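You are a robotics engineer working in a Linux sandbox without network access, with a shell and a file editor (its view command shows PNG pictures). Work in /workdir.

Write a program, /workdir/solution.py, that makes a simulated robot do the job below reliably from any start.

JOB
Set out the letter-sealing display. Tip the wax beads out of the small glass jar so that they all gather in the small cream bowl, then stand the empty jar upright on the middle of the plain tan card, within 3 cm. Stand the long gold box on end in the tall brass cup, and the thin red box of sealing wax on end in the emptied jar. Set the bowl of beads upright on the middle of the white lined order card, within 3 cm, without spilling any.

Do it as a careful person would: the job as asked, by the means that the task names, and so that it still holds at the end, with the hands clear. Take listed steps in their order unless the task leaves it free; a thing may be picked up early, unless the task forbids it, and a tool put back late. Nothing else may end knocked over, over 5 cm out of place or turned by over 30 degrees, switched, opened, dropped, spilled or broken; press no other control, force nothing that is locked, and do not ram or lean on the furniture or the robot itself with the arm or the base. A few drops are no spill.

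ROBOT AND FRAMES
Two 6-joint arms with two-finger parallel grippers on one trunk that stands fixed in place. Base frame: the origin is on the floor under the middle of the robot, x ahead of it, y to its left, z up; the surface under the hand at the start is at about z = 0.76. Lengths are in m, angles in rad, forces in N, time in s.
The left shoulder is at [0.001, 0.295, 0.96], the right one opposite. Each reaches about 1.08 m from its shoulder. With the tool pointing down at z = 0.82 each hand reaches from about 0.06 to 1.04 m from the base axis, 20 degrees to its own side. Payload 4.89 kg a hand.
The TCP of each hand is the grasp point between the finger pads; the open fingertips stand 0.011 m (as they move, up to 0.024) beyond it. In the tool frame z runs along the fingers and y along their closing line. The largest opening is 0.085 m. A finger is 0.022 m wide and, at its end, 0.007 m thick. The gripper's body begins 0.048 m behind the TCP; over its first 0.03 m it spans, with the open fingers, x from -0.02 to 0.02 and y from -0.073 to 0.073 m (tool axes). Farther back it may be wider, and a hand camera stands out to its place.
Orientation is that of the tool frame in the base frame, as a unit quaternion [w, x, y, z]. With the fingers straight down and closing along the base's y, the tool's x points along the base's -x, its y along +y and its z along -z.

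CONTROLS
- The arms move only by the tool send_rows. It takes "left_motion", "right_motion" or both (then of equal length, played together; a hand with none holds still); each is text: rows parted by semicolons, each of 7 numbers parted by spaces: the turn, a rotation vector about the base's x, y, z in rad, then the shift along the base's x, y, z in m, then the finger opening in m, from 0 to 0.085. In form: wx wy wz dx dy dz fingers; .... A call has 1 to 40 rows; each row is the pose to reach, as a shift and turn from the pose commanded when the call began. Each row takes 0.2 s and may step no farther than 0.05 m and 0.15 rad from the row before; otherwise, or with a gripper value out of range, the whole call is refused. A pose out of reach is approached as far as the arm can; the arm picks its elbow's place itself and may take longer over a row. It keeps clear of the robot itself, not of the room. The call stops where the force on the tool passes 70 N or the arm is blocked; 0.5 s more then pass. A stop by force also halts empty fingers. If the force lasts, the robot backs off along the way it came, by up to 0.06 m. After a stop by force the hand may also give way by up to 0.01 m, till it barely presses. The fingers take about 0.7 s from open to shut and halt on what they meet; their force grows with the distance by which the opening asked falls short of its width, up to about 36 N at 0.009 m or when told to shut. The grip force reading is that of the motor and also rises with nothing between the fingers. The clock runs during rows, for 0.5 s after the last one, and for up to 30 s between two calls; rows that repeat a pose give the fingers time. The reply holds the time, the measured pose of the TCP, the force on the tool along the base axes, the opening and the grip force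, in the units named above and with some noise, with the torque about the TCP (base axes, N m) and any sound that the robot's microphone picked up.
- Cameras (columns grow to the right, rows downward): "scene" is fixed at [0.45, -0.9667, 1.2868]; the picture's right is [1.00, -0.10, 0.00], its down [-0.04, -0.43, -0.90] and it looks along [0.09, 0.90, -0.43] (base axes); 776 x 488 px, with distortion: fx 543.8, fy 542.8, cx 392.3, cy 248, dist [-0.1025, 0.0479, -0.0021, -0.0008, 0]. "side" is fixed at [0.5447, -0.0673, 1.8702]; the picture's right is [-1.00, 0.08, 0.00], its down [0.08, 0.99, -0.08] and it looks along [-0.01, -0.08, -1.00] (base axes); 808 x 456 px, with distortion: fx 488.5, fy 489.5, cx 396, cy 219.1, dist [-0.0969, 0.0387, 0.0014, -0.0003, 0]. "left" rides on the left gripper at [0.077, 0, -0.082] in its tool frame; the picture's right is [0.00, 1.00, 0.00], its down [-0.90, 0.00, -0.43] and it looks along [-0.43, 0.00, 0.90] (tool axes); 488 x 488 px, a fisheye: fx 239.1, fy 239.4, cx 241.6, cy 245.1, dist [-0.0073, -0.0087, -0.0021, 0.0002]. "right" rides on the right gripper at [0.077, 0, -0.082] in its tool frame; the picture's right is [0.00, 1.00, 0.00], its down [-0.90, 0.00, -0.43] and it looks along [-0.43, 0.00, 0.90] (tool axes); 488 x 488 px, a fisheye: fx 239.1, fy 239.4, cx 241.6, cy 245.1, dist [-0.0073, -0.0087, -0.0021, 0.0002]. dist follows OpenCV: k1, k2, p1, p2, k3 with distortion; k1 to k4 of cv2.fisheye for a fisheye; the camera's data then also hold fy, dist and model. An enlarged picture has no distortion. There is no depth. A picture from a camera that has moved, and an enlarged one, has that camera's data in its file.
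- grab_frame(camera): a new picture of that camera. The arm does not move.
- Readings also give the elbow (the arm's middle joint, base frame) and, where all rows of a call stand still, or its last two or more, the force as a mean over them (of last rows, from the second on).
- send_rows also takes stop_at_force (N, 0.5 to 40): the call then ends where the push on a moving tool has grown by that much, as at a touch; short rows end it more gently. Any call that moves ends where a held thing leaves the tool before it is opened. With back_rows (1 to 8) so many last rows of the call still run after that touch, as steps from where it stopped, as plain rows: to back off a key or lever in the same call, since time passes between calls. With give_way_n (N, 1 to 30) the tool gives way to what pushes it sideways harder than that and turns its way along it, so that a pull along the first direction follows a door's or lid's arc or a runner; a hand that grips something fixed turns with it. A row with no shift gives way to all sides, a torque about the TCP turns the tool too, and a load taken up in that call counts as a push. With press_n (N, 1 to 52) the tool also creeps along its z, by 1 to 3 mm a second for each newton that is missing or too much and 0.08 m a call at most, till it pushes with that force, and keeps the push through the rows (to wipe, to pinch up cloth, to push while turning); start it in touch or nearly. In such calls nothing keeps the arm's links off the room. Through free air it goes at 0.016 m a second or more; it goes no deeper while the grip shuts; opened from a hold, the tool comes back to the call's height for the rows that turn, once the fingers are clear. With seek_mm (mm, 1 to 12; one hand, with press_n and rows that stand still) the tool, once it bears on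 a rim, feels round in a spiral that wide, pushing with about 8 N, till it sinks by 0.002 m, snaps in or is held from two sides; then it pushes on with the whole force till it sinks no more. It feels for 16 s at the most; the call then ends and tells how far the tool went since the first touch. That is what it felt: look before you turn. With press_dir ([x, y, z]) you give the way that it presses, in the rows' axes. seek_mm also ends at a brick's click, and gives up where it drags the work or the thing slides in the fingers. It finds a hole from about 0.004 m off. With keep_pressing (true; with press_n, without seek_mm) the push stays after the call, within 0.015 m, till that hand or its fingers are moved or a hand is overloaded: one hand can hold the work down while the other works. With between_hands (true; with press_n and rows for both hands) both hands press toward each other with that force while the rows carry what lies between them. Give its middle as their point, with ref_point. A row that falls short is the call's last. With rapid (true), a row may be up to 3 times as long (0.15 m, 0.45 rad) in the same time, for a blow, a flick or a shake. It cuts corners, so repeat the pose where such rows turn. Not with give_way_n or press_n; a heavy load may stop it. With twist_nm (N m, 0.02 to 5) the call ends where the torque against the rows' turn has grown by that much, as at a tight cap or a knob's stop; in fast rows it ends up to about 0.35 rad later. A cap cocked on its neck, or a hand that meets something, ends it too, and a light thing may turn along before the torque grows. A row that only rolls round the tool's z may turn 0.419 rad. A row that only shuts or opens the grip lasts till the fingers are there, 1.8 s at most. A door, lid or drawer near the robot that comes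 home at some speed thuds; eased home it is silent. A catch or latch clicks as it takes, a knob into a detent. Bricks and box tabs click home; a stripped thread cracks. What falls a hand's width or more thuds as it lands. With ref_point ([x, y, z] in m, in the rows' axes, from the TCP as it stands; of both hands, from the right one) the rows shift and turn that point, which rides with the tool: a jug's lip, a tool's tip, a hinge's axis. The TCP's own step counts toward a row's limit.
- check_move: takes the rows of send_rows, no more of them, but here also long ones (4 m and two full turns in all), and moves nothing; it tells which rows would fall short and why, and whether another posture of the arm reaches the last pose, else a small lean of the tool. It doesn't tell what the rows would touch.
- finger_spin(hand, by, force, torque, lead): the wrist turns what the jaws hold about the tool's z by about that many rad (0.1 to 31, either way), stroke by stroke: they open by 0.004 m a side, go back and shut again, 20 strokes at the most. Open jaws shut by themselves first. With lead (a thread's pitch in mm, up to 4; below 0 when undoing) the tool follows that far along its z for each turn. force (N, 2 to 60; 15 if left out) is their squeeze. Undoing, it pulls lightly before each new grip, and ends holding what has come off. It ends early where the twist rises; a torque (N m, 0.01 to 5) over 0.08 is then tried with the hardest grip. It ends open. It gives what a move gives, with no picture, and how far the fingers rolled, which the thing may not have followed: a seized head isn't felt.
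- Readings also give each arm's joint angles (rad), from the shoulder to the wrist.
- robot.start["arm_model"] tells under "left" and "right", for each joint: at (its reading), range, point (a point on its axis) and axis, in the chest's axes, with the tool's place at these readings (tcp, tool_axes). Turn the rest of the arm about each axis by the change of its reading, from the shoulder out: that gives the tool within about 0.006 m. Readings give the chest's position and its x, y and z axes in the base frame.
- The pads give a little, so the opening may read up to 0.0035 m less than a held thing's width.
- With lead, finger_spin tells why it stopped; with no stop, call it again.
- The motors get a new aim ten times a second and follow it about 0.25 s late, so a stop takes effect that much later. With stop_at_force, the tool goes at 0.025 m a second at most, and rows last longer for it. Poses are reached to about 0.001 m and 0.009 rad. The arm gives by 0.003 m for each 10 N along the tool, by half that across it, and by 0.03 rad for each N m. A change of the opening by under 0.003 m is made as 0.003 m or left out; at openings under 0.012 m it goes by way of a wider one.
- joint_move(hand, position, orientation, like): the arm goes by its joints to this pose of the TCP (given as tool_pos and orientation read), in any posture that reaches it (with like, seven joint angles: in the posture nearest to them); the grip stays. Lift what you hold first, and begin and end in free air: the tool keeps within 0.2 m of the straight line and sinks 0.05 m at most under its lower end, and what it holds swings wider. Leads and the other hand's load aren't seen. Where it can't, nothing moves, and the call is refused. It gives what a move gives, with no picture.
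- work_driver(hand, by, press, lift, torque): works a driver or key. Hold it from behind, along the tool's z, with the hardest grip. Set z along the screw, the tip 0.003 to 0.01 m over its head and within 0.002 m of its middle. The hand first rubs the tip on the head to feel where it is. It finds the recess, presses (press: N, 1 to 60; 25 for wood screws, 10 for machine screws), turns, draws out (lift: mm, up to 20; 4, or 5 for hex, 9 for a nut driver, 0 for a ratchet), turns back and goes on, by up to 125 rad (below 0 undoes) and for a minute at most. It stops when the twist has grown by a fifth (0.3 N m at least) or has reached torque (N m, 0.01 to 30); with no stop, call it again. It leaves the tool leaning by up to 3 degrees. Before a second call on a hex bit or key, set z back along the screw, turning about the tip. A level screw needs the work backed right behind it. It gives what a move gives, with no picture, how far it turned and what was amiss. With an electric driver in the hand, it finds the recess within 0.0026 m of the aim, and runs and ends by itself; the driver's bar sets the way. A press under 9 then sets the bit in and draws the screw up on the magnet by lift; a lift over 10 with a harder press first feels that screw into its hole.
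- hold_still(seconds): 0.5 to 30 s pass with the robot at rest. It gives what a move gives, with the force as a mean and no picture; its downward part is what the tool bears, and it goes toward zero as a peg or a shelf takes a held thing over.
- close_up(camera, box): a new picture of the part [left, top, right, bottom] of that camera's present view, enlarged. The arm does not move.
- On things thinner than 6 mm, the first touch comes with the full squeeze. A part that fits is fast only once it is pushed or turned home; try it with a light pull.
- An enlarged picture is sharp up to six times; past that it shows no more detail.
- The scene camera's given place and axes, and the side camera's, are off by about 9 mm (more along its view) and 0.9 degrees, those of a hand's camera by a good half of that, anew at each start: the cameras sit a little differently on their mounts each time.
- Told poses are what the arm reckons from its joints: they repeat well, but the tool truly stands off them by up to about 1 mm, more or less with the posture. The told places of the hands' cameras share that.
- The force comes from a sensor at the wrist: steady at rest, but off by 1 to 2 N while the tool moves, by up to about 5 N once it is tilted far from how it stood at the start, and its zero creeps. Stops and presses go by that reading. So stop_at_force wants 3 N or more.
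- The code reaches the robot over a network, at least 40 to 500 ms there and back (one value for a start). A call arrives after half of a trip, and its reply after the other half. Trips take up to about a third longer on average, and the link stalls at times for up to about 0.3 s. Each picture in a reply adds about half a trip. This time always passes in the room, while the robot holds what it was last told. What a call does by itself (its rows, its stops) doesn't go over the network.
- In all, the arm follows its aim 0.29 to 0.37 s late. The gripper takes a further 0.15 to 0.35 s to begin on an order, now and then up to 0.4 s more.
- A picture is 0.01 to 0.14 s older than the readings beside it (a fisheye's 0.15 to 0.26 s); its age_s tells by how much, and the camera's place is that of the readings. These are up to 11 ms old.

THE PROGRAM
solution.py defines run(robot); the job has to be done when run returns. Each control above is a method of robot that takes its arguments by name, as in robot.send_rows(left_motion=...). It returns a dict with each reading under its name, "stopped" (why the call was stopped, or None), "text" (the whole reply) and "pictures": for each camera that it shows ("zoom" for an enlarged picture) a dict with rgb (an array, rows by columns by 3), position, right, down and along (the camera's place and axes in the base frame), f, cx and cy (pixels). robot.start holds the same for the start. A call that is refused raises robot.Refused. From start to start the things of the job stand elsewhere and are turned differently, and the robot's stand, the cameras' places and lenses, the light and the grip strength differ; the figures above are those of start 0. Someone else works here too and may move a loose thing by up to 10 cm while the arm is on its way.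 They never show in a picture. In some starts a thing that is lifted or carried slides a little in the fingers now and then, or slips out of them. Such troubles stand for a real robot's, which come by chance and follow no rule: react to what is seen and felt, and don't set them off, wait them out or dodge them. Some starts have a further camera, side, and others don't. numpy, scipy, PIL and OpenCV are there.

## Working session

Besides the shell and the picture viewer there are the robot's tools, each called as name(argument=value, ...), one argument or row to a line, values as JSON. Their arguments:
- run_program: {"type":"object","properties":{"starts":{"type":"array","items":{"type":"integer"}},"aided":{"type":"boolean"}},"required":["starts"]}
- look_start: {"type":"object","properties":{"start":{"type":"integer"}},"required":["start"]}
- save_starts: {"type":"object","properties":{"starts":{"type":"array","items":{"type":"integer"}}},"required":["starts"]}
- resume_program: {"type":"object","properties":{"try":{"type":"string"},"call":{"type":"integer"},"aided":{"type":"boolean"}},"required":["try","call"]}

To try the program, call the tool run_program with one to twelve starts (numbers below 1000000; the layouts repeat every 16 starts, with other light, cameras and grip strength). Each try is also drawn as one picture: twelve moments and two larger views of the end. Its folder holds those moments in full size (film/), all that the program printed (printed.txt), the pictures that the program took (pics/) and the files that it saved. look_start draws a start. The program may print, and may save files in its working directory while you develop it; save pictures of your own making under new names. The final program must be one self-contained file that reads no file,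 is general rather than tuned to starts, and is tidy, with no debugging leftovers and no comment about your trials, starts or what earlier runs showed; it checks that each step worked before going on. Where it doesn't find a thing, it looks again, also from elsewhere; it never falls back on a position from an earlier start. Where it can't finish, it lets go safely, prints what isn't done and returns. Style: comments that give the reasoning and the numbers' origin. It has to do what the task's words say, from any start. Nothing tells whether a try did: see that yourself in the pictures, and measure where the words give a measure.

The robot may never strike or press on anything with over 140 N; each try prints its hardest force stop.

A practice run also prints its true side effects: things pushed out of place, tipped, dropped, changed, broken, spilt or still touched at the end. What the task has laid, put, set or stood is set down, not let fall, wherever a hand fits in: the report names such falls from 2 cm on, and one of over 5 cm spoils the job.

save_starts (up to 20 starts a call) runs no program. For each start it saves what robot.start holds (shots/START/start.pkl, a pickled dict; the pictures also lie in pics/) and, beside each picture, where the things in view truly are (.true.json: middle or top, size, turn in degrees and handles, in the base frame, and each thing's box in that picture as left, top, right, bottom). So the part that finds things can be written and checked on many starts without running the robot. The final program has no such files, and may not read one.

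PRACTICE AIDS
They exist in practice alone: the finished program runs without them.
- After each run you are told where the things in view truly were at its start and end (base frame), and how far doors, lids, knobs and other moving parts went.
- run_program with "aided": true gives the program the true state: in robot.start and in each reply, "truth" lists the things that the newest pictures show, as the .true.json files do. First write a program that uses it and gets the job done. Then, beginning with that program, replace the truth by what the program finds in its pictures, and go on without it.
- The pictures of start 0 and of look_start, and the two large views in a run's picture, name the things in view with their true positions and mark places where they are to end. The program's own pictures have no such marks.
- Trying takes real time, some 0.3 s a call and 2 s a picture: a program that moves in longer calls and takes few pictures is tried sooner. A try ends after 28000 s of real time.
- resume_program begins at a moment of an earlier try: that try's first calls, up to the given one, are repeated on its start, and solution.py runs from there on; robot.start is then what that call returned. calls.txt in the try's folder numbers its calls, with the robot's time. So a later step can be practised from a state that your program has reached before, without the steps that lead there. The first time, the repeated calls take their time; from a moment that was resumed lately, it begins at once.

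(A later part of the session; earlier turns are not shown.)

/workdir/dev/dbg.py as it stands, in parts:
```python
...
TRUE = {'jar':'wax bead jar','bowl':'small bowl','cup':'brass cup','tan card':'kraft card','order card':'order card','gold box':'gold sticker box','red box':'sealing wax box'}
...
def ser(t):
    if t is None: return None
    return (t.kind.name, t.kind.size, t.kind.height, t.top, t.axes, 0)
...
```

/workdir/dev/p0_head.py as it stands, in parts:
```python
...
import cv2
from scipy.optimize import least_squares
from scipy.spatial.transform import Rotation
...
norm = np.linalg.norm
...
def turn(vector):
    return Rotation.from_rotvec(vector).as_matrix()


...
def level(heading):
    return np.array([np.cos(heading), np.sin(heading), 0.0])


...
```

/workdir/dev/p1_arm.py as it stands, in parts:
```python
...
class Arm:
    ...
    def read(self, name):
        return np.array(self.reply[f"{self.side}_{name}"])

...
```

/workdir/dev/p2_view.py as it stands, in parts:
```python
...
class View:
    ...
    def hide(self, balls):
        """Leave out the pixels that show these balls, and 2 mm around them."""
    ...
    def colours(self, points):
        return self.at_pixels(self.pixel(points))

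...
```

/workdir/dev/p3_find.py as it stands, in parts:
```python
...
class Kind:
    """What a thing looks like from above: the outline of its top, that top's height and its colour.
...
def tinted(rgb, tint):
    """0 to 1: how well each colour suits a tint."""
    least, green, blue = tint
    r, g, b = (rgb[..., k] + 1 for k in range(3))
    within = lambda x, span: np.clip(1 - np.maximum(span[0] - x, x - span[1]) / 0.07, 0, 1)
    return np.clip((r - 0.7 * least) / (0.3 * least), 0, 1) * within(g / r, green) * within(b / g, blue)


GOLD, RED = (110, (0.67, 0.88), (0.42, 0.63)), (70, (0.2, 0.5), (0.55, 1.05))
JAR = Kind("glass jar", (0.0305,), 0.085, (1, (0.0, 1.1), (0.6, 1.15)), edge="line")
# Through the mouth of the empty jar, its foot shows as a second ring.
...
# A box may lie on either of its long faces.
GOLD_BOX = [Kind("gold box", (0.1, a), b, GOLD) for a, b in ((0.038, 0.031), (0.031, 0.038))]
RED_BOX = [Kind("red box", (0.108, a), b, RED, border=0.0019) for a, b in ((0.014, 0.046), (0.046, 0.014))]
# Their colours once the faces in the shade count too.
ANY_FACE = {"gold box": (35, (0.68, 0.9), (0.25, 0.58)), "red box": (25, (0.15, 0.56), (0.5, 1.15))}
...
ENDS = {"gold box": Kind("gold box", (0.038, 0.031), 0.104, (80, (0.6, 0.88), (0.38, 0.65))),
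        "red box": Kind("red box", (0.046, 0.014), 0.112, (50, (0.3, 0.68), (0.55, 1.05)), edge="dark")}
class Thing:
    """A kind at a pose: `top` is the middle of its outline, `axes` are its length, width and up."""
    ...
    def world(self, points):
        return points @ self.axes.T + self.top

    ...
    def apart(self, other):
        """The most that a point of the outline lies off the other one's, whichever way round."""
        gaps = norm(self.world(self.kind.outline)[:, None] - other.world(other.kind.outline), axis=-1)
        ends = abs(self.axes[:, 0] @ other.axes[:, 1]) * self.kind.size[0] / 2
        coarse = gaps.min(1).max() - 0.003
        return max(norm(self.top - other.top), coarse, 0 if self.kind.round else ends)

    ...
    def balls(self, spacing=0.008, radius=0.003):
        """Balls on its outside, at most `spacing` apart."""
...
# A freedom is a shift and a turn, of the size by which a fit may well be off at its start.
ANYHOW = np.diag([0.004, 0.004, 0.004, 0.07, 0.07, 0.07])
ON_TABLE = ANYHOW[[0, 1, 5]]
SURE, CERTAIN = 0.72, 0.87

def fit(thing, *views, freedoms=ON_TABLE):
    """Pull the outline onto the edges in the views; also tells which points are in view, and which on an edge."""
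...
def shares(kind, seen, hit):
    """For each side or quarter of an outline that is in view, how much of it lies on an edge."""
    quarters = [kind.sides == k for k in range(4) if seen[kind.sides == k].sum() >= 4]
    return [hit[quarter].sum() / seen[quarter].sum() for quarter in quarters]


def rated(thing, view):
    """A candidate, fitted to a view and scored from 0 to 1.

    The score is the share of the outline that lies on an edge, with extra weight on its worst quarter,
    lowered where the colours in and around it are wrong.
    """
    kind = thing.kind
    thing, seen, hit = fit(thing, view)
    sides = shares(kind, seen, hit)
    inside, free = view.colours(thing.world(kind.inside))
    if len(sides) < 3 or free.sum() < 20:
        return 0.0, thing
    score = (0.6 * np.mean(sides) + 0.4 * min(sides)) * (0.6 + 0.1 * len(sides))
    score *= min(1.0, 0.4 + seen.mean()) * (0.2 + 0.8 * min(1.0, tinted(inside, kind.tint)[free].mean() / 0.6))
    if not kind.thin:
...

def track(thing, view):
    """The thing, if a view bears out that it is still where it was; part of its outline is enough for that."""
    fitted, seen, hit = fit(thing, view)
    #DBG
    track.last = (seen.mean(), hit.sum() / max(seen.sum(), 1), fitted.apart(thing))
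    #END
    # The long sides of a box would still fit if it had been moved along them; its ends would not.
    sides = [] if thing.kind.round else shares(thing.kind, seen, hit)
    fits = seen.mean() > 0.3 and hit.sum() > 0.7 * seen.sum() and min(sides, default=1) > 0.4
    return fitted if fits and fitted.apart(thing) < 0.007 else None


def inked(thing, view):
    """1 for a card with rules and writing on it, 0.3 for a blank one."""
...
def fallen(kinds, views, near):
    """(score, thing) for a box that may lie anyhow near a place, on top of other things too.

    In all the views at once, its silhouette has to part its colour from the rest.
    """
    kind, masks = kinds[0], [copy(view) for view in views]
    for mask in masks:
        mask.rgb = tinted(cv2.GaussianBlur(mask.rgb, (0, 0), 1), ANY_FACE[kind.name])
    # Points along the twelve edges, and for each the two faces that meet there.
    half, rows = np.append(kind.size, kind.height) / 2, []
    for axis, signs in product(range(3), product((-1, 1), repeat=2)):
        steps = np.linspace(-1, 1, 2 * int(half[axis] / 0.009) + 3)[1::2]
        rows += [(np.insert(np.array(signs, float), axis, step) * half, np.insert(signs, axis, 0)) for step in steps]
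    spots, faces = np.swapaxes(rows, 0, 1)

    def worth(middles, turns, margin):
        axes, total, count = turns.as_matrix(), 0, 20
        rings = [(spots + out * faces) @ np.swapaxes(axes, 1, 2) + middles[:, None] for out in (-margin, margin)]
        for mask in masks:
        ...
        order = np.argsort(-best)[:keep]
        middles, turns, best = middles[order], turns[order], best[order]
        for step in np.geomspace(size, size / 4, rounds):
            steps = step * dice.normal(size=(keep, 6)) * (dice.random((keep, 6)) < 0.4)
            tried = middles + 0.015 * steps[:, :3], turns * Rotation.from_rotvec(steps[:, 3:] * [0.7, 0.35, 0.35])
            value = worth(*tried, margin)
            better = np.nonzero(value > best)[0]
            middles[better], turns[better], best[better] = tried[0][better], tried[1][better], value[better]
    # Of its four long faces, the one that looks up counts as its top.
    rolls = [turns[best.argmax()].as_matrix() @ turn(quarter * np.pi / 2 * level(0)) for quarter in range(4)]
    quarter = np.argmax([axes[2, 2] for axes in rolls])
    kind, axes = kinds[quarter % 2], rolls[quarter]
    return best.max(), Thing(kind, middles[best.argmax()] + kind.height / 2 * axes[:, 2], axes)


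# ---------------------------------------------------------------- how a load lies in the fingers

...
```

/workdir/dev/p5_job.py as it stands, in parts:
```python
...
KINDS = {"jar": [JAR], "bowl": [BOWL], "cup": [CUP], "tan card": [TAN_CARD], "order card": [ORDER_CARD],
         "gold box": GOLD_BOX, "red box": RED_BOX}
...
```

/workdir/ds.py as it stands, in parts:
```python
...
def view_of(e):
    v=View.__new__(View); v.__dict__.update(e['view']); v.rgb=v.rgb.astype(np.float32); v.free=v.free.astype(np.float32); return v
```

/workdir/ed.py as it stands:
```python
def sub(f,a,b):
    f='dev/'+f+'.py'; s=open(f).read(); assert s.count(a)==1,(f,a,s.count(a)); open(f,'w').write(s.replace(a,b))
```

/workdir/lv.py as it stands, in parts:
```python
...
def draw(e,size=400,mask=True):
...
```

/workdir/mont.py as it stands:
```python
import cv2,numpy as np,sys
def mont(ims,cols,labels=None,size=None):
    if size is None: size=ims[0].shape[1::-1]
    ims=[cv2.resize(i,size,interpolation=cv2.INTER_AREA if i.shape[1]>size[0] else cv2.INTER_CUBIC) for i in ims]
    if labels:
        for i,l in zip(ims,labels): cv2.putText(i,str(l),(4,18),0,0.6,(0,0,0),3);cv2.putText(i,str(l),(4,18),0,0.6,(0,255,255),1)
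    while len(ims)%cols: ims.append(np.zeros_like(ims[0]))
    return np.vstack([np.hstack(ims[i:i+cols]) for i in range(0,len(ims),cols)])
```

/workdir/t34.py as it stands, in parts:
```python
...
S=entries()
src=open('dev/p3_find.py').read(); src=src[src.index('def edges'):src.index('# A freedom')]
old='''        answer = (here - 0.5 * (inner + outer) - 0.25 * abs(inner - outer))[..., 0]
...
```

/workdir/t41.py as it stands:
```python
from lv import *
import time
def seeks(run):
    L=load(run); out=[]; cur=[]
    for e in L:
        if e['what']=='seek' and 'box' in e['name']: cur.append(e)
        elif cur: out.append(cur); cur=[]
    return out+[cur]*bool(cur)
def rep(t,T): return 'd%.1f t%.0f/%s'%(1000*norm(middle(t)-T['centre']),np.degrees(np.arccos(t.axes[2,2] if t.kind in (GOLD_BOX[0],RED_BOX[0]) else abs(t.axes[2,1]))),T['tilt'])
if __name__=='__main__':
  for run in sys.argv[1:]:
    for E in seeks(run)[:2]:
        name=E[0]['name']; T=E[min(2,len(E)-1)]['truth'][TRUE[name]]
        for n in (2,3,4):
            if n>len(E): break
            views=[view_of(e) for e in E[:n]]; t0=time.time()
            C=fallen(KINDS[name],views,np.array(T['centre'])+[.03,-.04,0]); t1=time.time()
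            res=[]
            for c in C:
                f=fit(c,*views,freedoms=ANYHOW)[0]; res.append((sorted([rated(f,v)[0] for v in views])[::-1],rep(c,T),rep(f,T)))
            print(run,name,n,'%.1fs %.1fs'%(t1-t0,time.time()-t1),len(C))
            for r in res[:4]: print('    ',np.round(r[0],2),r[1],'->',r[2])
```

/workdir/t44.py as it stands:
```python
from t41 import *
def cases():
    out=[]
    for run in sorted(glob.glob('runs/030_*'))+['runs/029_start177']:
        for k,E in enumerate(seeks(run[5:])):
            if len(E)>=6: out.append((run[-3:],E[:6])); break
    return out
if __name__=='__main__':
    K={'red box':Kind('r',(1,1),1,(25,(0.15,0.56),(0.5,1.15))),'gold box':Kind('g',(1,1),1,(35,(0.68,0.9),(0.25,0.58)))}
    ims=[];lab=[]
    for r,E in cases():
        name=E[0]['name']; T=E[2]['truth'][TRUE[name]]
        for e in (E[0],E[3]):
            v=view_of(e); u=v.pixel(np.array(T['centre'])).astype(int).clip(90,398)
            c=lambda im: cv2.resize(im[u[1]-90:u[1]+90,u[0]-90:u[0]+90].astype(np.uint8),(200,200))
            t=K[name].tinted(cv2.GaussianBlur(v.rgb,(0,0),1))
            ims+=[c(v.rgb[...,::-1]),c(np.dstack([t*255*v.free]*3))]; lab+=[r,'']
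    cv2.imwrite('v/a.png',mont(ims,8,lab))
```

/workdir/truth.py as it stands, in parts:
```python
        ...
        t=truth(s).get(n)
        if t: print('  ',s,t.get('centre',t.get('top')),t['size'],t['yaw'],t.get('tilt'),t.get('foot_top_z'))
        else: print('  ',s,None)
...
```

```bash
cd /workdir && python - <<'EOF'
from ed import sub
sub('p3_find','''    half, rows = np.append(kind.size, kind.height) / 2, []
''','''    half, rows = np.append(kind.size, kind.height) / 2 - SHRINK * kind.border, []
''')
sub('p3_find','''    rolls = [turns[best.argmax()].as_matrix() @ turn(quarter * np.pi / 2 * level(0)) for quarter in range(4)]
    quarter = np.argmax([axes[2, 2] for axes in rolls])
    kind, axes = kinds[quarter % 2], rolls[quarter]
    return best.max(), Thing(kind, middles[best.argmax()] + kind.height / 2 * axes[:, 2], axes)
''','''    found = []
    for middle, axes, value in zip(middles, turns.as_matrix(), best):
        rolls = [axes @ turn(quarter * np.pi / 2 * level(0)) for quarter in range(4)]
        quarter = np.argmax([axes[2, 2] for axes in rolls])
        kind, axes = kinds[quarter % 2], rolls[quarter]
        box = Thing(kind, middle + kind.height / 2 * axes[:, 2], axes)
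        for _ in range(2):
            box, seen, hit = fit(box, *views, freedoms=ANYHOW)
        found.append((hit.sum() / (seen.sum() + 20), box, value))
    fallen.all = sorted(found, key=lambda match: -match[0])
    return max(found, key=lambda match: match[0])[:2]
''')
sub('p3_find','def fallen(','SHRINK=0.6\ndef fallen(')
sub('p3_find','(30, 0.15, 0.002, 200)','(16, 0.15, 0.002, 200)')
EOF
cat > t45.py <<'EOF'
from t44 import *
import ds
def rep(t,T):
    b=t.balls(0.02,0)[:,2]
    return 'd%s t%.0f/%s z%s'%(np.round(1000*(middle(t)-T['centre'])),np.degrees(np.arccos(abs(t.axes[2,2] if t.kind in (GOLD_BOX[0],RED_BOX[0]) else t.axes[2,1]))),T['tilt'],np.round(1000*(np.array([b.min(),b.max()])-T['foot_top_z'])))
if __name__=='__main__':
  for r,E in cases():
    name=E[0]['name']; T=E[2]['truth'][TRUE[name]]
    for n,sh in eval(sys.argv[1]):
        ds.SHRINK=sh
        views=[view_of(e) for e in E[:n]]; t0=time.time()
        s,c=fallen(KINDS[name],views,views[0].eye); t1=time.time()
        print(r,name,n,sh,'%.1fs s%.2f %.2f'%(t1-t0,s,fallen.all[0][2]),rep(c,T),[int(track(c,v) is not None) for v in views],'| others',[(round(float(a),2),round(float(v),2)) for a,b,v in fallen.all if b.apart(c)>.01][:2])
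EOF
OMP_NUM_THREADS=1 python t45.py "(6,0),(6,.6)" > /tmp/o1 & OMP_NUM_THREADS=1 python t45.py "(6,1),(4,.6)" > /tmp/o2; wait; sort /tmp/o1 /tmp/o2
```

```text
177 red box 4 0.6 1.7s s0.89 0.72 d[-0. -1. -0.] t89/86 z[ 1. -1.] [1, 1, 1, 0] | others [(0.82, 0.67), (0.82, 0.67)]
177 red box 6 0 2.4s s0.91 0.56 d[-0. -1. -0.] t87/86 z[ 0. -1.] [1, 1, 1, 0, 1, 0] | others [(0.68, 0.55), (0.67, 0.55)]
177 red box 6 0.6 2.6s s0.91 0.66 d[-0. -1. -0.] t87/86 z[-0. -1.] [1, 1, 1, 0, 1, 0] | others []
177 red box 6 1 2.4s s0.91 0.60 d[-0. -1. -0.] t87/86 z[-0. -1.] [1, 1, 1, 0, 1, 0] | others []
180 red box 4 0.6 1.5s s0.65 0.70 d[-0. -0. -1.] t53/54 z[-1. -1.] [1, 1, 0, 0] | others [(0.62, 0.58), (0.51, 0.55)]
180 red box 6 0 2.3s s0.86 0.73 d[-1. -1. -1.] t51/54 z[-2. -2.] [1, 1, 1, 1, 1, 0] | others []
180 red box 6 0.6 2.1s s0.86 0.75 d[-1. -1. -1.] t51/54 z[-2. -2.] [1, 1, 1, 1, 1, 0] | others [(0.69, 0.75), (0.69, 0.75)]
180 red box 6 1 2.2s s0.69 0.72 d[ 0. -1. -0.] t53/54 z[-1. -1.] [1, 1, 0, 0, 1, 0] | others []
181 red box 4 0.6 1.5s s0.88 0.71 d[ 0. -1. -1.] t82/98 z[-1. -1.] [1, 1, 1, 1] | others []
181 red box 6 0 2.3s s0.85 0.63 d[ 0. -1. -1.] t82/98 z[-2. -2.] [1, 1, 1, 1, 0, 0] | others []
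181 red box 6 0.6 2.2s s0.85 0.61 d[ 0. -1. -1.] t82/98 z[-2. -2.] [1, 1, 1, 1, 0, 0] | others []
181 red box 6 1 2.1s s0.85 0.56 d[ 0. -1. -1.] t82/98 z[-2. -2.] [1, 1, 1, 1, 0, 0] | others []
182 red box 4 0.6 1.4s s0.85 0.70 d[-1. -2. -3.] t2/0 z[-5. -1.] [1, 1, 0, 1] | others [(0.67, 0.57), (0.54, 0.51)]
182 red box 6 0 2.2s s0.82 0.55 d[ 0. -3. -0.] t5/0 z[-1.  0.] [0, 1, 0, 0, 1, 1] | others []
182 red box 6 0.6 2.1s s0.82 0.70 d[ 0. -3. -0.] t5/0 z[-1.  0.] [0, 1, 0, 0, 1, 1] | others []
182 red box 6 1 2.1s s0.82 0.66 d[ 0. -4. -0.] t6/0 z[-1.  1.] [0, 1, 0, 0, 0, 1] | others []
183 red box 4 0.6 1.5s s0.86 0.68 d[-1.  0. -1.] t87/90 z[-2.  1.] [1, 1, 1, 1] | others []
183 red box 6 0 2.3s s0.91 0.70 d[-1.  0. -1.] t90/90 z[-2.  0.] [1, 1, 1, 1, 1, 1] | others []
183 red box 6 0.6 2.2s s0.90 0.75 d[-1.  0. -1.] t90/90 z[-2.  0.] [1, 1, 1, 1, 1, 1] | others []
183 red box 6 1 2.1s s0.91 0.72 d[-1.  0. -1.] t90/90 z[-2.  0.] [1, 1, 1, 1, 1, 1] | others []
184 gold box 4 0.6 1.6s s0.93 0.57 d[-0.  2.  2.] t87/90 z[2. 3.] [1, 1, 1, 1] | others []
184 gold box 6 0 2.3s s0.91 0.52 d[-0.  1.  3.] t88/90 z[2. 3.] [1, 1, 1, 1, 1, 1] | others []
184 gold box 6 0.6 2.3s s0.91 0.52 d[-0.  1.  3.] t88/90 z[2. 3.] [1, 1, 1, 1, 1, 1] | others []
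184 gold box 6 1 2.3s s0.91 0.52 d[-0.  1.  3.] t88/90 z[2. 3.] [1, 1, 1, 1, 1, 1] | others []
185 red box 4 0.6 1.5s s0.85 0.69 d[-2. -4.  2.] t12/0 z[1. 3.] [1, 1, 1, 1] | others [(0.54, 0.52), (0.52, 0.46)]
185 red box 6 0 2.3s s0.90 0.62 d[-0.  0.  0.] t2/0 z[-0.  1.] [1, 1, 1, 1, 1, 1] | others []
185 red box 6 0.6 2.2s s0.89 0.72 d[-0.  0.  0.] t1/0 z[-0.  1.] [1, 1, 0, 1, 1, 1] | others []
185 red box 6 1 2.3s s0.90 0.68 d[-0.  0.  0.] t2/0 z[-0.  1.] [1, 1, 1, 1, 1, 1] | others []
186 red box 4 0.6 1.5s s0.91 0.72 d[-1. -4. -0.] t12/0 z[-2.  2.] [1, 1, 1, 1] | others [(0.7, 0.57), (0.67, 0.58)]
186 red box 6 0 2.4s s0.89 0.59 d[-0.  1. -1.] t4/0 z[-1. -0.] [1, 1, 0, 1, 1, 1] | others []
186 red box 6 0.6 2.2s s0.89 0.73 d[-0.  1. -1.] t3/0 z[-2. -1.] [1, 1, 0, 1, 1, 1] | others []
186 red box 6 1 2.2s s0.89 0.73 d[-0.  1. -1.] t4/0 z[-2. -0.] [1, 1, 0, 1, 1, 1] | others []
187 red box 4 0.6 1.5s s0.88 0.49 d[ 1. -1. -0.] t46/46 z[-1. -1.] [1, 1, 0, 0] | others [(0.67, 0.49), (0.66, 0.49)]
187 red box 6 0 2.2s s0.89 0.68 d[ 0. -1. -1.] t45/46 z[-1. -1.] [1, 1, 0, 1, 1, 1] | others []
187 red box 6 0.6 2.2s s0.89 0.61 d[ 0. -1. -1.] t45/46 z[-1. -1.] [1, 1, 0, 1, 1, 1] | others []
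187 red box 6 1 2.2s s0.89 0.52 d[ 0. -1. -1.] t45/46 z[-1. -1.] [1, 1, 0, 1, 1, 1] | others [(0.62, 0.45)]
188 gold box 4 0.6 1.6s s0.91 0.34 d[-0. -0.  0.] t17/18 z[2. 0.] [1, 1, 1, 1] | others [(0.45, 0.32), (0.31, 0.33)]
188 gold box 6 0 2.3s s0.94 0.39 d[-0. -0.  1.] t17/18 z[2. 0.] [1, 1, 1, 1, 1, 1] | others [(0.5, 0.35), (0.49, 0.37)]
188 gold box 6 0.6 2.3s s0.94 0.39 d[-0. -0.  1.] t17/18 z[2. 0.] [1, 1, 1, 1, 1, 1] | others [(0.5, 0.35), (0.49, 0.37)]
188 gold box 6 1 2.2s s0.94 0.39 d[-0. -0.  1.] t17/18 z[2. 0.] [1, 1, 1, 1, 1, 1] | others [(0.5, 0.35), (0.49, 0.37)]
189 red box 4 0.6 1.6s s0.82 0.72 d[ 0.  1. -1.] t2/0 z[-2. -0.] [1, 1, 0, 1] | others [(0.7, 0.56), (0.69, 0.56)]
189 red box 6 0 2.5s s0.90 0.58 d[ 0.  0. -0.] t3/0 z[-1.  0.] [1, 1, 1, 1, 1, 1] | others []
189 red box 6 0.6 2.3s s0.90 0.71 d[ 0.  0. -0.] t2/0 z[-1.  0.] [1, 1, 1, 1, 1, 1] | others []
189 red box 6 1 2.3s s0.90 0.71 d[ 0.  0. -0.] t2/0 z[-1.  0.] [1, 1, 1, 1, 1, 1] | others []
190 red box 4 0.6 1.5s s0.79 0.67 d[ 1.  3. -1.] t5/0 z[-3. -0.] [1, 0, 0, 1] | others [(0.58, 0.53)]
190 red box 6 0 2.5s s0.82 0.46 d[1. 3. 0.] t8/0 z[-1.  1.] [1, 0, 0, 1, 1, 1] | others []
190 red box 6 0.6 2.4s s0.82 0.64 d[0. 3. 0.] t8/0 z[-1.  1.] [1, 0, 0, 1, 1, 1] | others []
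190 red box 6 1 2.3s s0.82 0.68 d[0. 3. 0.] t8/0 z[-1.  1.] [1, 0, 0, 1, 1, 1] | others []
191 red box 4 0.6 1.6s s0.86 0.58 d[ 1.  0. -2.] t79/90 z[-7.  4.] [1, 1, 1, 1] | others []
191 red box 6 0 2.5s s0.89 0.43 d[ 0.  0. -2.] t86/90 z[-4.  1.] [1, 1, 1, 1, 1, 1] | others [(0.82, 0.56), (0.8, 0.54)]
191 red box 6 0.6 2.3s s0.88 0.52 d[ 0.  0. -1.] t87/90 z[-3. -0.] [1, 1, 0, 1, 1, 1] | others [(0.81, 0.54), (0.8, 0.51)]
191 red box 6 1 2.3s s0.88 0.55 d[ 0.  0. -1.] t87/90 z[-3. -0.] [1, 1, 0, 1, 1, 1] | others [(0.83, 0.52), (0.82, 0.51)]
```

```bash
cd /workdir && python - <<'EOF'
s=open('dev/p3_find.py').read()
a=s.index('    # Of its four long faces, the one that looks up'); b=s.index('# ---------------------------------------------------------------- how a load lies')
s=s[:a]+'''    found = []
    for middle, axes in zip(middles, turns.as_matrix()):
        # Of its four long faces, the one that looks up counts as its top. That face's edges give the last
        # millimetres, but the narrower it is, the less they tell of its roll.
        rolls = [axes @ turn(quarter * np.pi / 2 * level(0)) for quarter in range(4)]
        quarter = np.argmax([axes[2, 2] for axes in rolls])
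        kind, axes = kinds[quarter % 2], rolls[quarter]
        box = Thing(kind, middle + kind.height / 2 * axes[:, 2], axes)
        freedoms = block_diag(0.004 * np.eye(3), (axes * [40 * kind.size[1] ** 2, 0.07, 0.07]).T)
        for _ in range(2):
            box, seen, hit = fit(box, *views, freedoms=freedoms)
        found.append((outlined(kind, seen, hit), box))
    #DBG
    fallen.all = sorted(found, key=lambda match: -match[0])
    #END
    return max(found, key=lambda match: match[0])


'''+s[b:]
open('dev/p3_find.py','w').write(s)
from ed import sub
sub('p3_find','SHRINK=0.6\n','')
sub('p3_find','''    # Points along the twelve edges, and for each the two faces that meet there.
    half, rows = np.append(kind.size, kind.height) / 2 - SHRINK * kind.border, []
''','''    # Points along the twelve edges, and for each the two faces that meet there. A border isn't of that colour.
    half, rows = np.append(kind.size, kind.height) / 2 - kind.border / 2, []
''')
sub('p3_find','''    quarters = [kind.sides == k for k in range(4) if seen[kind.sides == k].sum() >= 4]
    return [hit[quarter].sum() / seen[quarter].sum() for quarter in quarters]


def rated(thing, view):
    """A candidate, fitted to a view and scored from 0 to 1.

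    The score is the share of the outline that lies on an edge, with extra weight on its worst quarter,
    lowered where the colours in and around it are wrong.
    """
    kind = thing.kind
    thing, seen, hit = fit(thing, view)
    sides = shares(kind, seen, hit)
    inside, free = view.colours(thing.world(kind.inside))
    if len(sides) < 3 or free.sum() < 20:
        return 0.0, thing
    score = (0.6 * np.mean(sides) + 0.4 * min(sides)) * (0.6 + 0.1 * len(sides))
    score *= min(1.0, 0.4 + seen.mean()) * (0.2''','''    quarters = [np.resize(kind.sides, len(seen)) == k for k in range(4)]
    return [hit[quarter].sum() / seen[quarter].sum() for quarter in quarters if seen[quarter].sum() >= 4]


def outlined(kind, seen, hit):
    """0 to 1: the share of an outline that lies on an edge, with extra weight on its worst quarter."""
    sides = shares(kind, seen, hit)
    if len(sides) < 3:
        return 0.0
    return (0.6 * np.mean(sides) + 0.4 * min(sides)) * (0.6 + 0.1 * len(sides)) * min(1.0, 0.4 + seen.mean())


def rated(thing, view):
    """A candidate, fitted to a view and scored from 0 to 1: by its outline, and the colours in and around it."""
    kind = thing.kind
    thing, seen, hit = fit(thing, view)
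    inside, free = view.colours(thing.world(kind.inside))
    if free.sum() < 20:
        return 0.0, thing
    score = outlined(kind, seen, hit) * (0.2''')
sub('p3_find','''ANYHOW = np.diag([0.004, 0.004, 0.004, 0.07, 0.07, 0.07])
ON_TABLE = ANYHOW[[0, 1, 5]]
''','''ON_TABLE = np.array([(0.004, 0, 0, 0, 0, 0), (0, 0.004, 0, 0, 0, 0), (0, 0, 0, 0, 0, 0.07)])
''')
sub('p0_head','from scipy.optimize','from scipy.linalg import block_diag\nfrom scipy.optimize')
EOF
cat > t45.py <<'EOF'
from t44 import *
def rep(t,T):
    b=t.balls(0.02,0)[:,2]
    return 'd%s t%.0f/%s z%s'%(np.round(1000*(middle(t)-T['centre'])),np.degrees(np.arccos(abs(t.axes[2,2] if t.kind in (GOLD_BOX[0],RED_BOX[0]) else t.axes[2,1]))),T['tilt'],np.round(1000*(np.array([b.min(),b.max()])-T['foot_top_z'])))
if __name__=='__main__':
  for r,E in cases():
    name=E[0]['name']; T=E[2]['truth'][TRUE[name]]
    views=[view_of(e) for e in E]
    if sys.argv[1]=='neg':
        for nm in ENDS:
            vs=[view_of(e) for e in E]
            if nm==name:
                for v in vs: v.hide(np.array([[*T['centre'],0.065]]))
            s,c=fallen(KINDS[nm],vs,vs[0].eye); print(r,nm,'neg %.2f'%s,middle(c),E[2]['truth'].get(TRUE[nm],{}).get('centre'))
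        continue
    for n in eval(sys.argv[1]):
        t0=time.time(); s,c=fallen(KINDS[name],views[:n],views[0].eye); t1=time.time()
        print(r,name,n,'%.1fs s%.2f'%(t1-t0,s),rep(c,T),[int(track(c,v) is not None) for v in views],'| others',[round(float(a),2) for a,b in fallen.all if b.apart(c)>.01][:2])
EOF
OMP_NUM_THREADS=1 python t45.py "4,6" > /tmp/o1 & OMP_NUM_THREADS=1 python t45.py neg > /tmp/o2; wait; cat /tmp/o1 /tmp/o2
```

```text
180 red box 4 1.6s s0.95 d[-1. -0. -1.] t52/54 z[-1. -1.] [1, 1, 1, 1, 1, 0] | others [0.63, 0.62]
180 red box 6 2.3s s0.84 d[-1. -0. -1.] t52/54 z[-1. -2.] [1, 1, 1, 1, 1, 0] | others [0.64, 0.64]
181 red box 4 1.6s s0.89 d[ 0. -1. -1.] t82/98 z[-1. -1.] [1, 1, 1, 1, 0, 0] | others []
181 red box 6 2.4s s0.81 d[ 0. -1. -1.] t82/98 z[-2. -2.] [1, 1, 1, 1, 0, 0] | others []
182 red box 4 1.6s s0.92 d[-1. -1. -4.] t5/0 z[-8.  1.] [1, 1, 0, 1, 1, 0] | others [0.47, 0.35]
182 red box 6 2.3s s0.69 d[ 0. -2. -0.] t2/0 z[-1. -0.] [0, 1, 0, 0, 1, 1] | others []
183 red box 4 1.6s s0.88 d[-1.  0. -1.] t87/90 z[-2.  1.] [1, 1, 1, 0, 1, 1] | others [0.86]
183 red box 6 2.3s s0.91 d[-1.  0. -1.] t90/90 z[-2.  0.] [1, 1, 1, 1, 1, 1] | others []
184 gold box 4 1.6s s0.98 d[-0.  1.  3.] t88/90 z[3. 3.] [1, 1, 1, 1, 1, 1] | others []
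184 gold box 6 2.3s s0.89 d[-0. -1.  4.] t83/90 z[2. 6.] [1, 1, 1, 1, 1, 1] | others []
185 red box 4 1.6s s0.86 d[-0.  1. -1.] t1/0 z[-1. -1.] [1, 1, 0, 1, 1, 1] | others [0.39, 0.36]
185 red box 6 2.3s s0.93 d[-1. -0.  0.] t1/0 z[-0.  1.] [1, 1, 1, 1, 1, 1] | others []
186 red box 4 1.6s s0.87 d[-0.  0. -3.] t1/0 z[-4. -3.] [1, 1, 0, 1, 1, 1] | others [0.72, 0.33]
186 red box 6 2.3s s0.91 d[-0. -1. -1.] t1/0 z[-2. -1.] [1, 1, 0, 1, 1, 1] | others []
187 red box 4 1.5s s0.87 d[-0. -1.  0.] t46/46 z[-0. -0.] [1, 1, 0, 0, 1, 1] | others [0.76, 0.4]
187 red box 6 2.2s s0.91 d[-0.  1. -0.] t47/46 z[-1. -1.] [1, 1, 0, 0, 1, 1] | others []
188 gold box 4 1.6s s0.95 d[-0. -0.  0.] t17/18 z[2. 0.] [1, 1, 1, 1, 1, 1] | others [0.63, 0.25]
188 gold box 6 2.3s s0.97 d[-0. -0.  1.] t17/18 z[2. 0.] [1, 1, 1, 1, 1, 1] | others [0.4, 0.36]
189 red box 4 1.6s s0.85 d[-0. -0. -1.] t1/0 z[-2. -0.] [1, 1, 0, 1, 1, 1] | others [0.35]
189 red box 6 2.3s s0.90 d[-0. -1. -0.] t0/0 z[-1. -0.] [1, 1, 0, 1, 1, 1] | others []
190 red box 4 1.6s s0.83 d[ 0.  2. -2.] t3/0 z[-2. -1.] [1, 0, 0, 1, 1, 1] | others [0.53]
190 red box 6 2.1s s0.81 d[-0.  0. -0.] t1/0 z[-1.  0.] [1, 0, 0, 1, 1, 1] | others []
191 red box 4 1.4s s0.86 d[ 1.  0. -2.] t81/90 z[-7.  4.] [1, 1, 1, 1, 1, 0] | others [0.79, 0.79]
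191 red box 6 2.0s s0.88 d[ 0.  0. -2.] t87/90 z[-3. -0.] [1, 1, 1, 1, 1, 1] | others [0.8, 0.79]
177 red box 4 1.4s s0.89 d[-0. -0. -3.] t70/86 z[-11.   4.] [1, 1, 0, 1, 0, 0] | others [0.38]
177 red box 6 2.0s s0.89 d[-0. -1. -0.] t87/86 z[-0. -1.] [1, 1, 1, 0, 1, 0] | others []
180 gold box neg 0.46 [0.746  0.1055 0.7741] [0.98, -0.029, 0.814]
180 red box neg 0.31 [0.8714 0.2639 0.7869] [0.621, 0.185, 0.805]
181 gold box neg 0.46 [0.7387 0.2253 0.795 ] [0.976, 0.074, 0.814]
181 red box neg 0.43 [ 0.542  -0.0203  0.8319] [0.566, 0.212, 0.791]
182 gold box neg 0.53 [0.9814 0.0952 0.8677] [0.982, 0.071, 0.814]
182 red box neg 0.34 [0.9225 0.3682 0.7697] [0.74, 0.254, 0.827]
183 gold box neg 0.42 [0.6673 0.2103 0.8104] [0.98, -0.027, 0.814]
183 red box neg 0.43 [ 0.5426 -0.1039  0.8486] [0.657, 0.194, 0.811]
184 gold box neg 0.26 [ 0.9643 -0.0677  0.8101] [0.821, 0.001, 0.79]
184 red box neg 0.90 [0.8222 0.2057 0.7848] [0.823, 0.207, 0.783]
185 gold box neg 0.50 [0.7857 0.1281 0.7919] [1.031, -0.028, 0.814]
185 red box neg 0.27 [ 0.6064 -0.0694  0.8598] [0.693, 0.151, 0.827]
186 gold box neg 0.31 [0.7807 0.0677 0.7411] [1.015, -0.137, 0.814]
186 red box neg 0.33 [0.9085 0.1449 0.807 ] [0.721, 0.051, 0.827]
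187 gold box neg 0.25 [ 0.9815 -0.0982  0.8245] [0.979, -0.076, 0.814]
187 red box neg 0.38 [0.9548 0.1693 0.7971] [0.776, 0.101, 0.814]
188 gold box neg 0.42 [0.7616 0.1168 0.7913] [0.947, 0.048, 0.791]
188 red box neg 0.80 [0.8232 0.2032 0.7861] [0.823, 0.206, 0.783]
189 gold box neg 0.32 [0.8699 0.0603 0.8238] [0.979, -0.027, 0.814]
189 red box neg 0.28 [ 0.5386 -0.1038  0.8209] [0.629, 0.154, 0.827]
190 gold box neg 0.28 [ 0.9624 -0.025   0.858 ] [0.943, -0.018, 0.814]
190 red box neg 0.33 [ 0.5899 -0.0279  0.8452] [0.728, 0.203, 0.827]
191 gold box neg 0.50 [0.952  0.014  0.8596] [0.98, 0.023, 0.814]
191 red box neg 0.81 [ 0.5106 -0.1243  0.7771] [0.696, 0.051, 0.811]
177 gold box neg 0.44 [0.6589 0.2163 0.8097] [0.977, -0.025, 0.814]
177 red box neg 0.45 [0.8951 0.3013 0.7928] [0.673, 0.207, 0.817]
```

```bash
cd /workdir && cat > t46.py <<'EOF'
from t44 import *
ims=[]
for r,E in cases():
    if r not in ('191','183','181','177'): continue
    T=E[2]['truth'][TRUE['red box']]
    views=[view_of(e) for e in E]
    s,c=fallen(RED_BOX,views,views[0].eye); print(r,[round(inked(c,v),2) for v in views])
    if r=='191':
        for v in views: v.hide(np.array([[*T['centre'],0.065]]))
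        s,c=fallen(RED_BOX,views,views[0].eye); print('pad',[round(inked(c,v),2) for v in views])
        for e in E: e=dict(e); e['thing']=ser(c); ims.append(draw(e,488))
cv2.imwrite('v/a.png',mont(ims,3,['']*6))
EOF
OMP_NUM_THREADS=1 python t46.py
```

```text
181 [1.0, 1.0, 1.0, 1.0, 1.0, 1.0]
183 [1.0, 1.0, 1.0, 1.0, 1.0, 1.0]
191 [1.0, 1.0, 1.0, 1.0, 1.0, 1.0]
pad [1.0, np.float64(0.4), 1.0, np.float64(0.3), np.float64(0.3), np.float64(0.3)]
177 [1.0, 1.0, 1.0, 1.0, 1.0, np.float64(0.3)]
```

View /workdir/v/a.png

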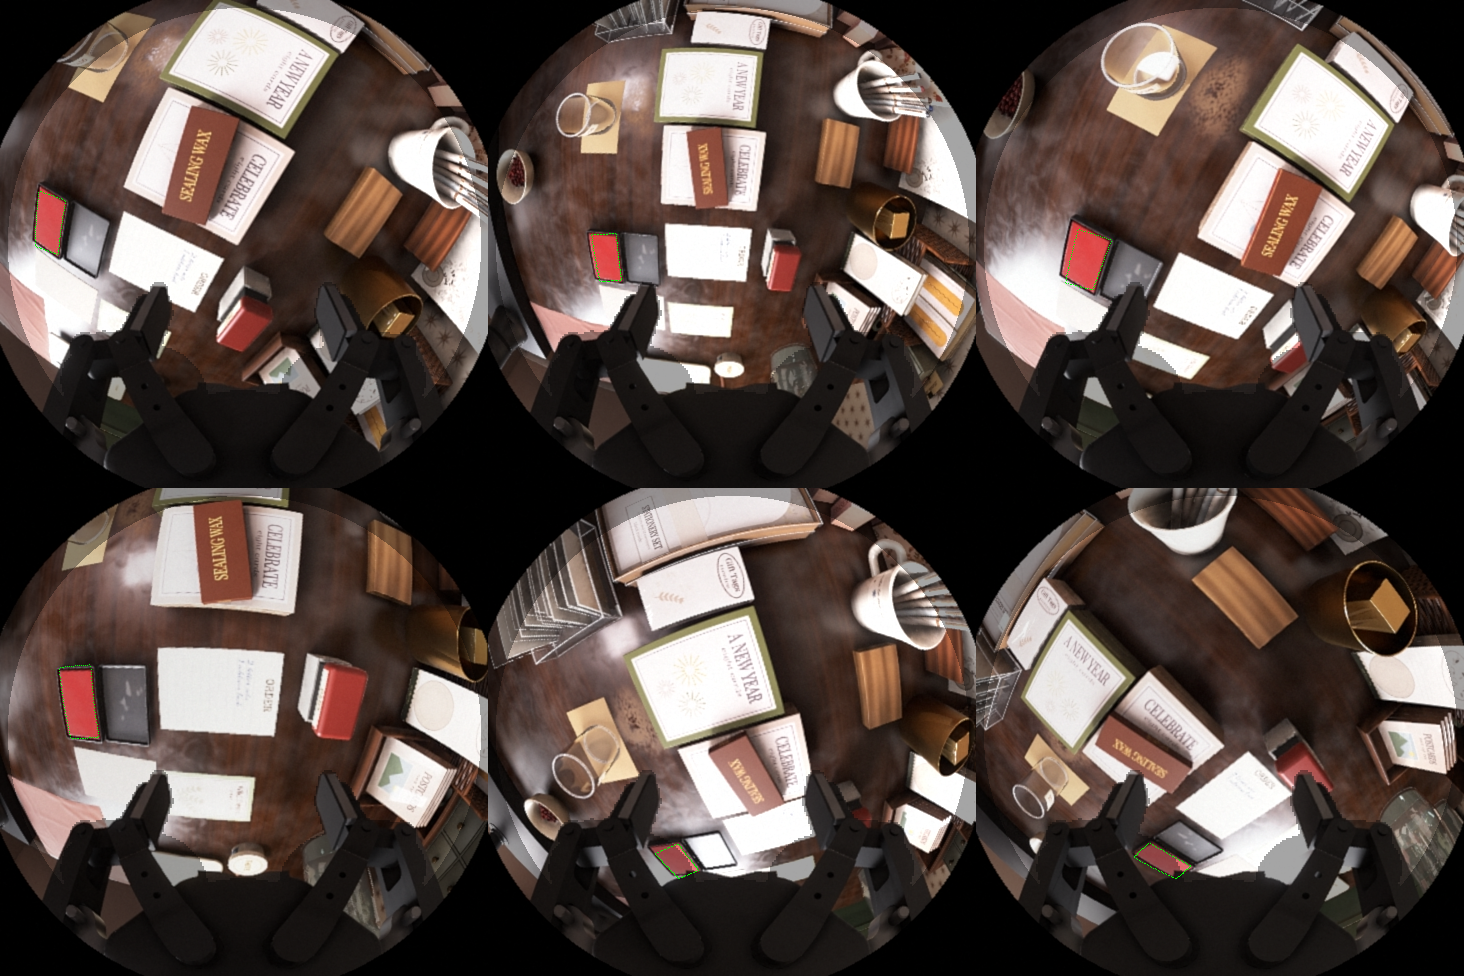

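```bash
cd /workdir && python - <<'EOF'
from ed import sub
s=open('dev/p3_find.py').read()
a=s.index('def outlined('); b=s.index('def track(')
s=s[:a]+'''def rated(thing, *views, freedoms=ON_TABLE):
    """A candidate, fitted to the views and scored from 0 to 1.

    The score is the share of the outline that lies on an edge, with extra weight on its worst quarter,
    lowered where the colours in and around it are wrong.
    """
    kind = thing.kind
    thing, seen, hit = fit(thing, *views, freedoms=freedoms)
    colours = lambda points: map(np.concatenate, zip(*[view.colours(thing.world(points)) for view in views]))
    sides, (inside, free) = shares(kind, seen, hit), colours(kind.inside)
    if len(sides) < 3 or free.sum() < 20:
        return 0.0, thing
    score = (0.6 * np.mean(sides) + 0.4 * min(sides)) * (0.6 + 0.1 * len(sides))
    score *= min(1.0, 0.4 + seen.mean()) * (0.2 + 0.8 * min(1.0, tinted(inside, kind.tint)[free].mean() / 0.6))
    if not kind.thin:
        # Where the same colour goes on beyond the outline, this is part of something larger.
        beyond, _ = colours((kind.outline + 0.005 * kind.normals)[None])
        alike = norm(beyond.reshape(-1, 3) / np.median(inside[free], axis=0).clip(20) - 1, axis=1) < 0.35
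        score *= 1 - 0.8 * max(0.0, (alike & seen).sum() / seen.sum() - 0.1)
    return score * (inked(thing, views[0]) if kind.inked else 1.0), thing


'''+s[b:]
open('dev/p3_find.py','w').write(s)
sub('p3_find','''        for _ in range(2):
            box, seen, hit = fit(box, *views, freedoms=freedoms)
        found.append((outlined(kind, seen, hit), box))
''','''        found.append(rated(fit(box, *views, freedoms=freedoms)[0], *views, freedoms=freedoms))
''')
sub('p3_find','''RED_BOX = [Kind("red box", (0.108, a), b, RED, border=0.0019) for a, b in ((0.014, 0.046), (0.046, 0.014))]
''','''RED_BOX = [Kind("red box", (0.108, 0.014), 0.046, (70, (0.2, 0.5), (0.55, 1.05)), border=0.0019),
           Kind("red box", (0.108, 0.046), 0.014, (50, (0.4, 0.62), (0.55, 1.05)))]
''')
sub('p3_find','''GOLD, RED = (110, (0.67, 0.88), (0.42, 0.63)), (70, (0.2, 0.5), (0.55, 1.05))
''','')
sub('p3_find','''GOLD_BOX = [Kind("gold box", (0.1, a), b, GOLD) for a, b in ((0.038, 0.031), (0.031, 0.038))]
''','''GOLD_BOX = [Kind("gold box", (0.1, width), height, (110, (0.67, 0.88), (0.42, 0.63)))
            for width, height in ((0.038, 0.031), (0.031, 0.038))]
''')
EOF
OMP_NUM_THREADS=1 python t45.py "6," > /tmp/o1 & OMP_NUM_THREADS=1 python t45.py neg > /tmp/o2; wait; cat /tmp/o1; awk '{print $1,$2,$5}' /tmp/o2 | tr '\n' ';'
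```

```text
180 red box 6 2.3s s0.68 d[-1. -0. -1.] t52/54 z[-1. -2.] [1, 1, 1, 1, 1, 0] | others [0.64, 0.64]
181 red box 6 2.4s s0.80 d[ 0. -1. -1.] t82/98 z[-2. -2.] [1, 1, 1, 1, 0, 0] | others []
182 red box 6 2.4s s0.69 d[ 0. -2. -0.] t2/0 z[-1. -0.] [0, 1, 0, 0, 1, 1] | others []
183 red box 6 2.4s s0.91 d[-1.  0. -1.] t90/90 z[-2.  0.] [1, 1, 1, 1, 1, 1] | others []
184 gold box 6 2.5s s0.89 d[-0. -1.  4.] t83/90 z[2. 6.] [1, 1, 1, 1, 1, 1] | others []
185 red box 6 2.4s s0.93 d[-1. -0.  0.] t1/0 z[-0.  1.] [1, 1, 1, 1, 1, 1] | others []
186 red box 6 2.4s s0.91 d[-0. -1. -1.] t1/0 z[-2. -1.] [1, 1, 0, 1, 1, 1] | others []
187 red box 6 2.3s s0.91 d[-0.  1. -0.] t47/46 z[-1. -1.] [1, 1, 0, 0, 1, 1] | others []
188 gold box 6 2.4s s0.97 d[-0. -0.  1.] t17/18 z[2. 0.] [1, 1, 1, 1, 1, 1] | others [0.39, 0.36]
189 red box 6 2.3s s0.90 d[-0. -1. -0.] t0/0 z[-1. -0.] [1, 1, 0, 1, 1, 1] | others []
190 red box 6 2.3s s0.81 d[-0.  0. -0.] t1/0 z[-1.  0.] [1, 0, 0, 1, 1, 1] | others []
191 red box 6 2.3s s0.82 d[ 0.  0. -1.] t87/90 z[-3. -0.] [1, 1, 0, 1, 1, 1] | others [0.57, 0.57]
177 red box 6 2.3s s0.89 d[-0. -1. -0.] t87/86 z[-0. -1.] [1, 1, 1, 0, 1, 0] | others []
180 gold 0.16;180 red 0.21;181 gold 0.12;181 red 0.33;182 gold 0.53;182 red 0.22;183 gold 0.14;183 red 0.29;184 gold 0.06;184 red 0.90;185 gold 0.10;185 red 0.19;186 gold 0.08;186 red 0.18;187 gold 0.25;187 red 0.18;188 gold 0.08;188 red 0.76;189 gold 0.24;189 red 0.23;190 gold 0.21;190 red 0.24;191 gold 0.32;191 red 0.57;177 gold 0.19;177 red 0.25;
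```

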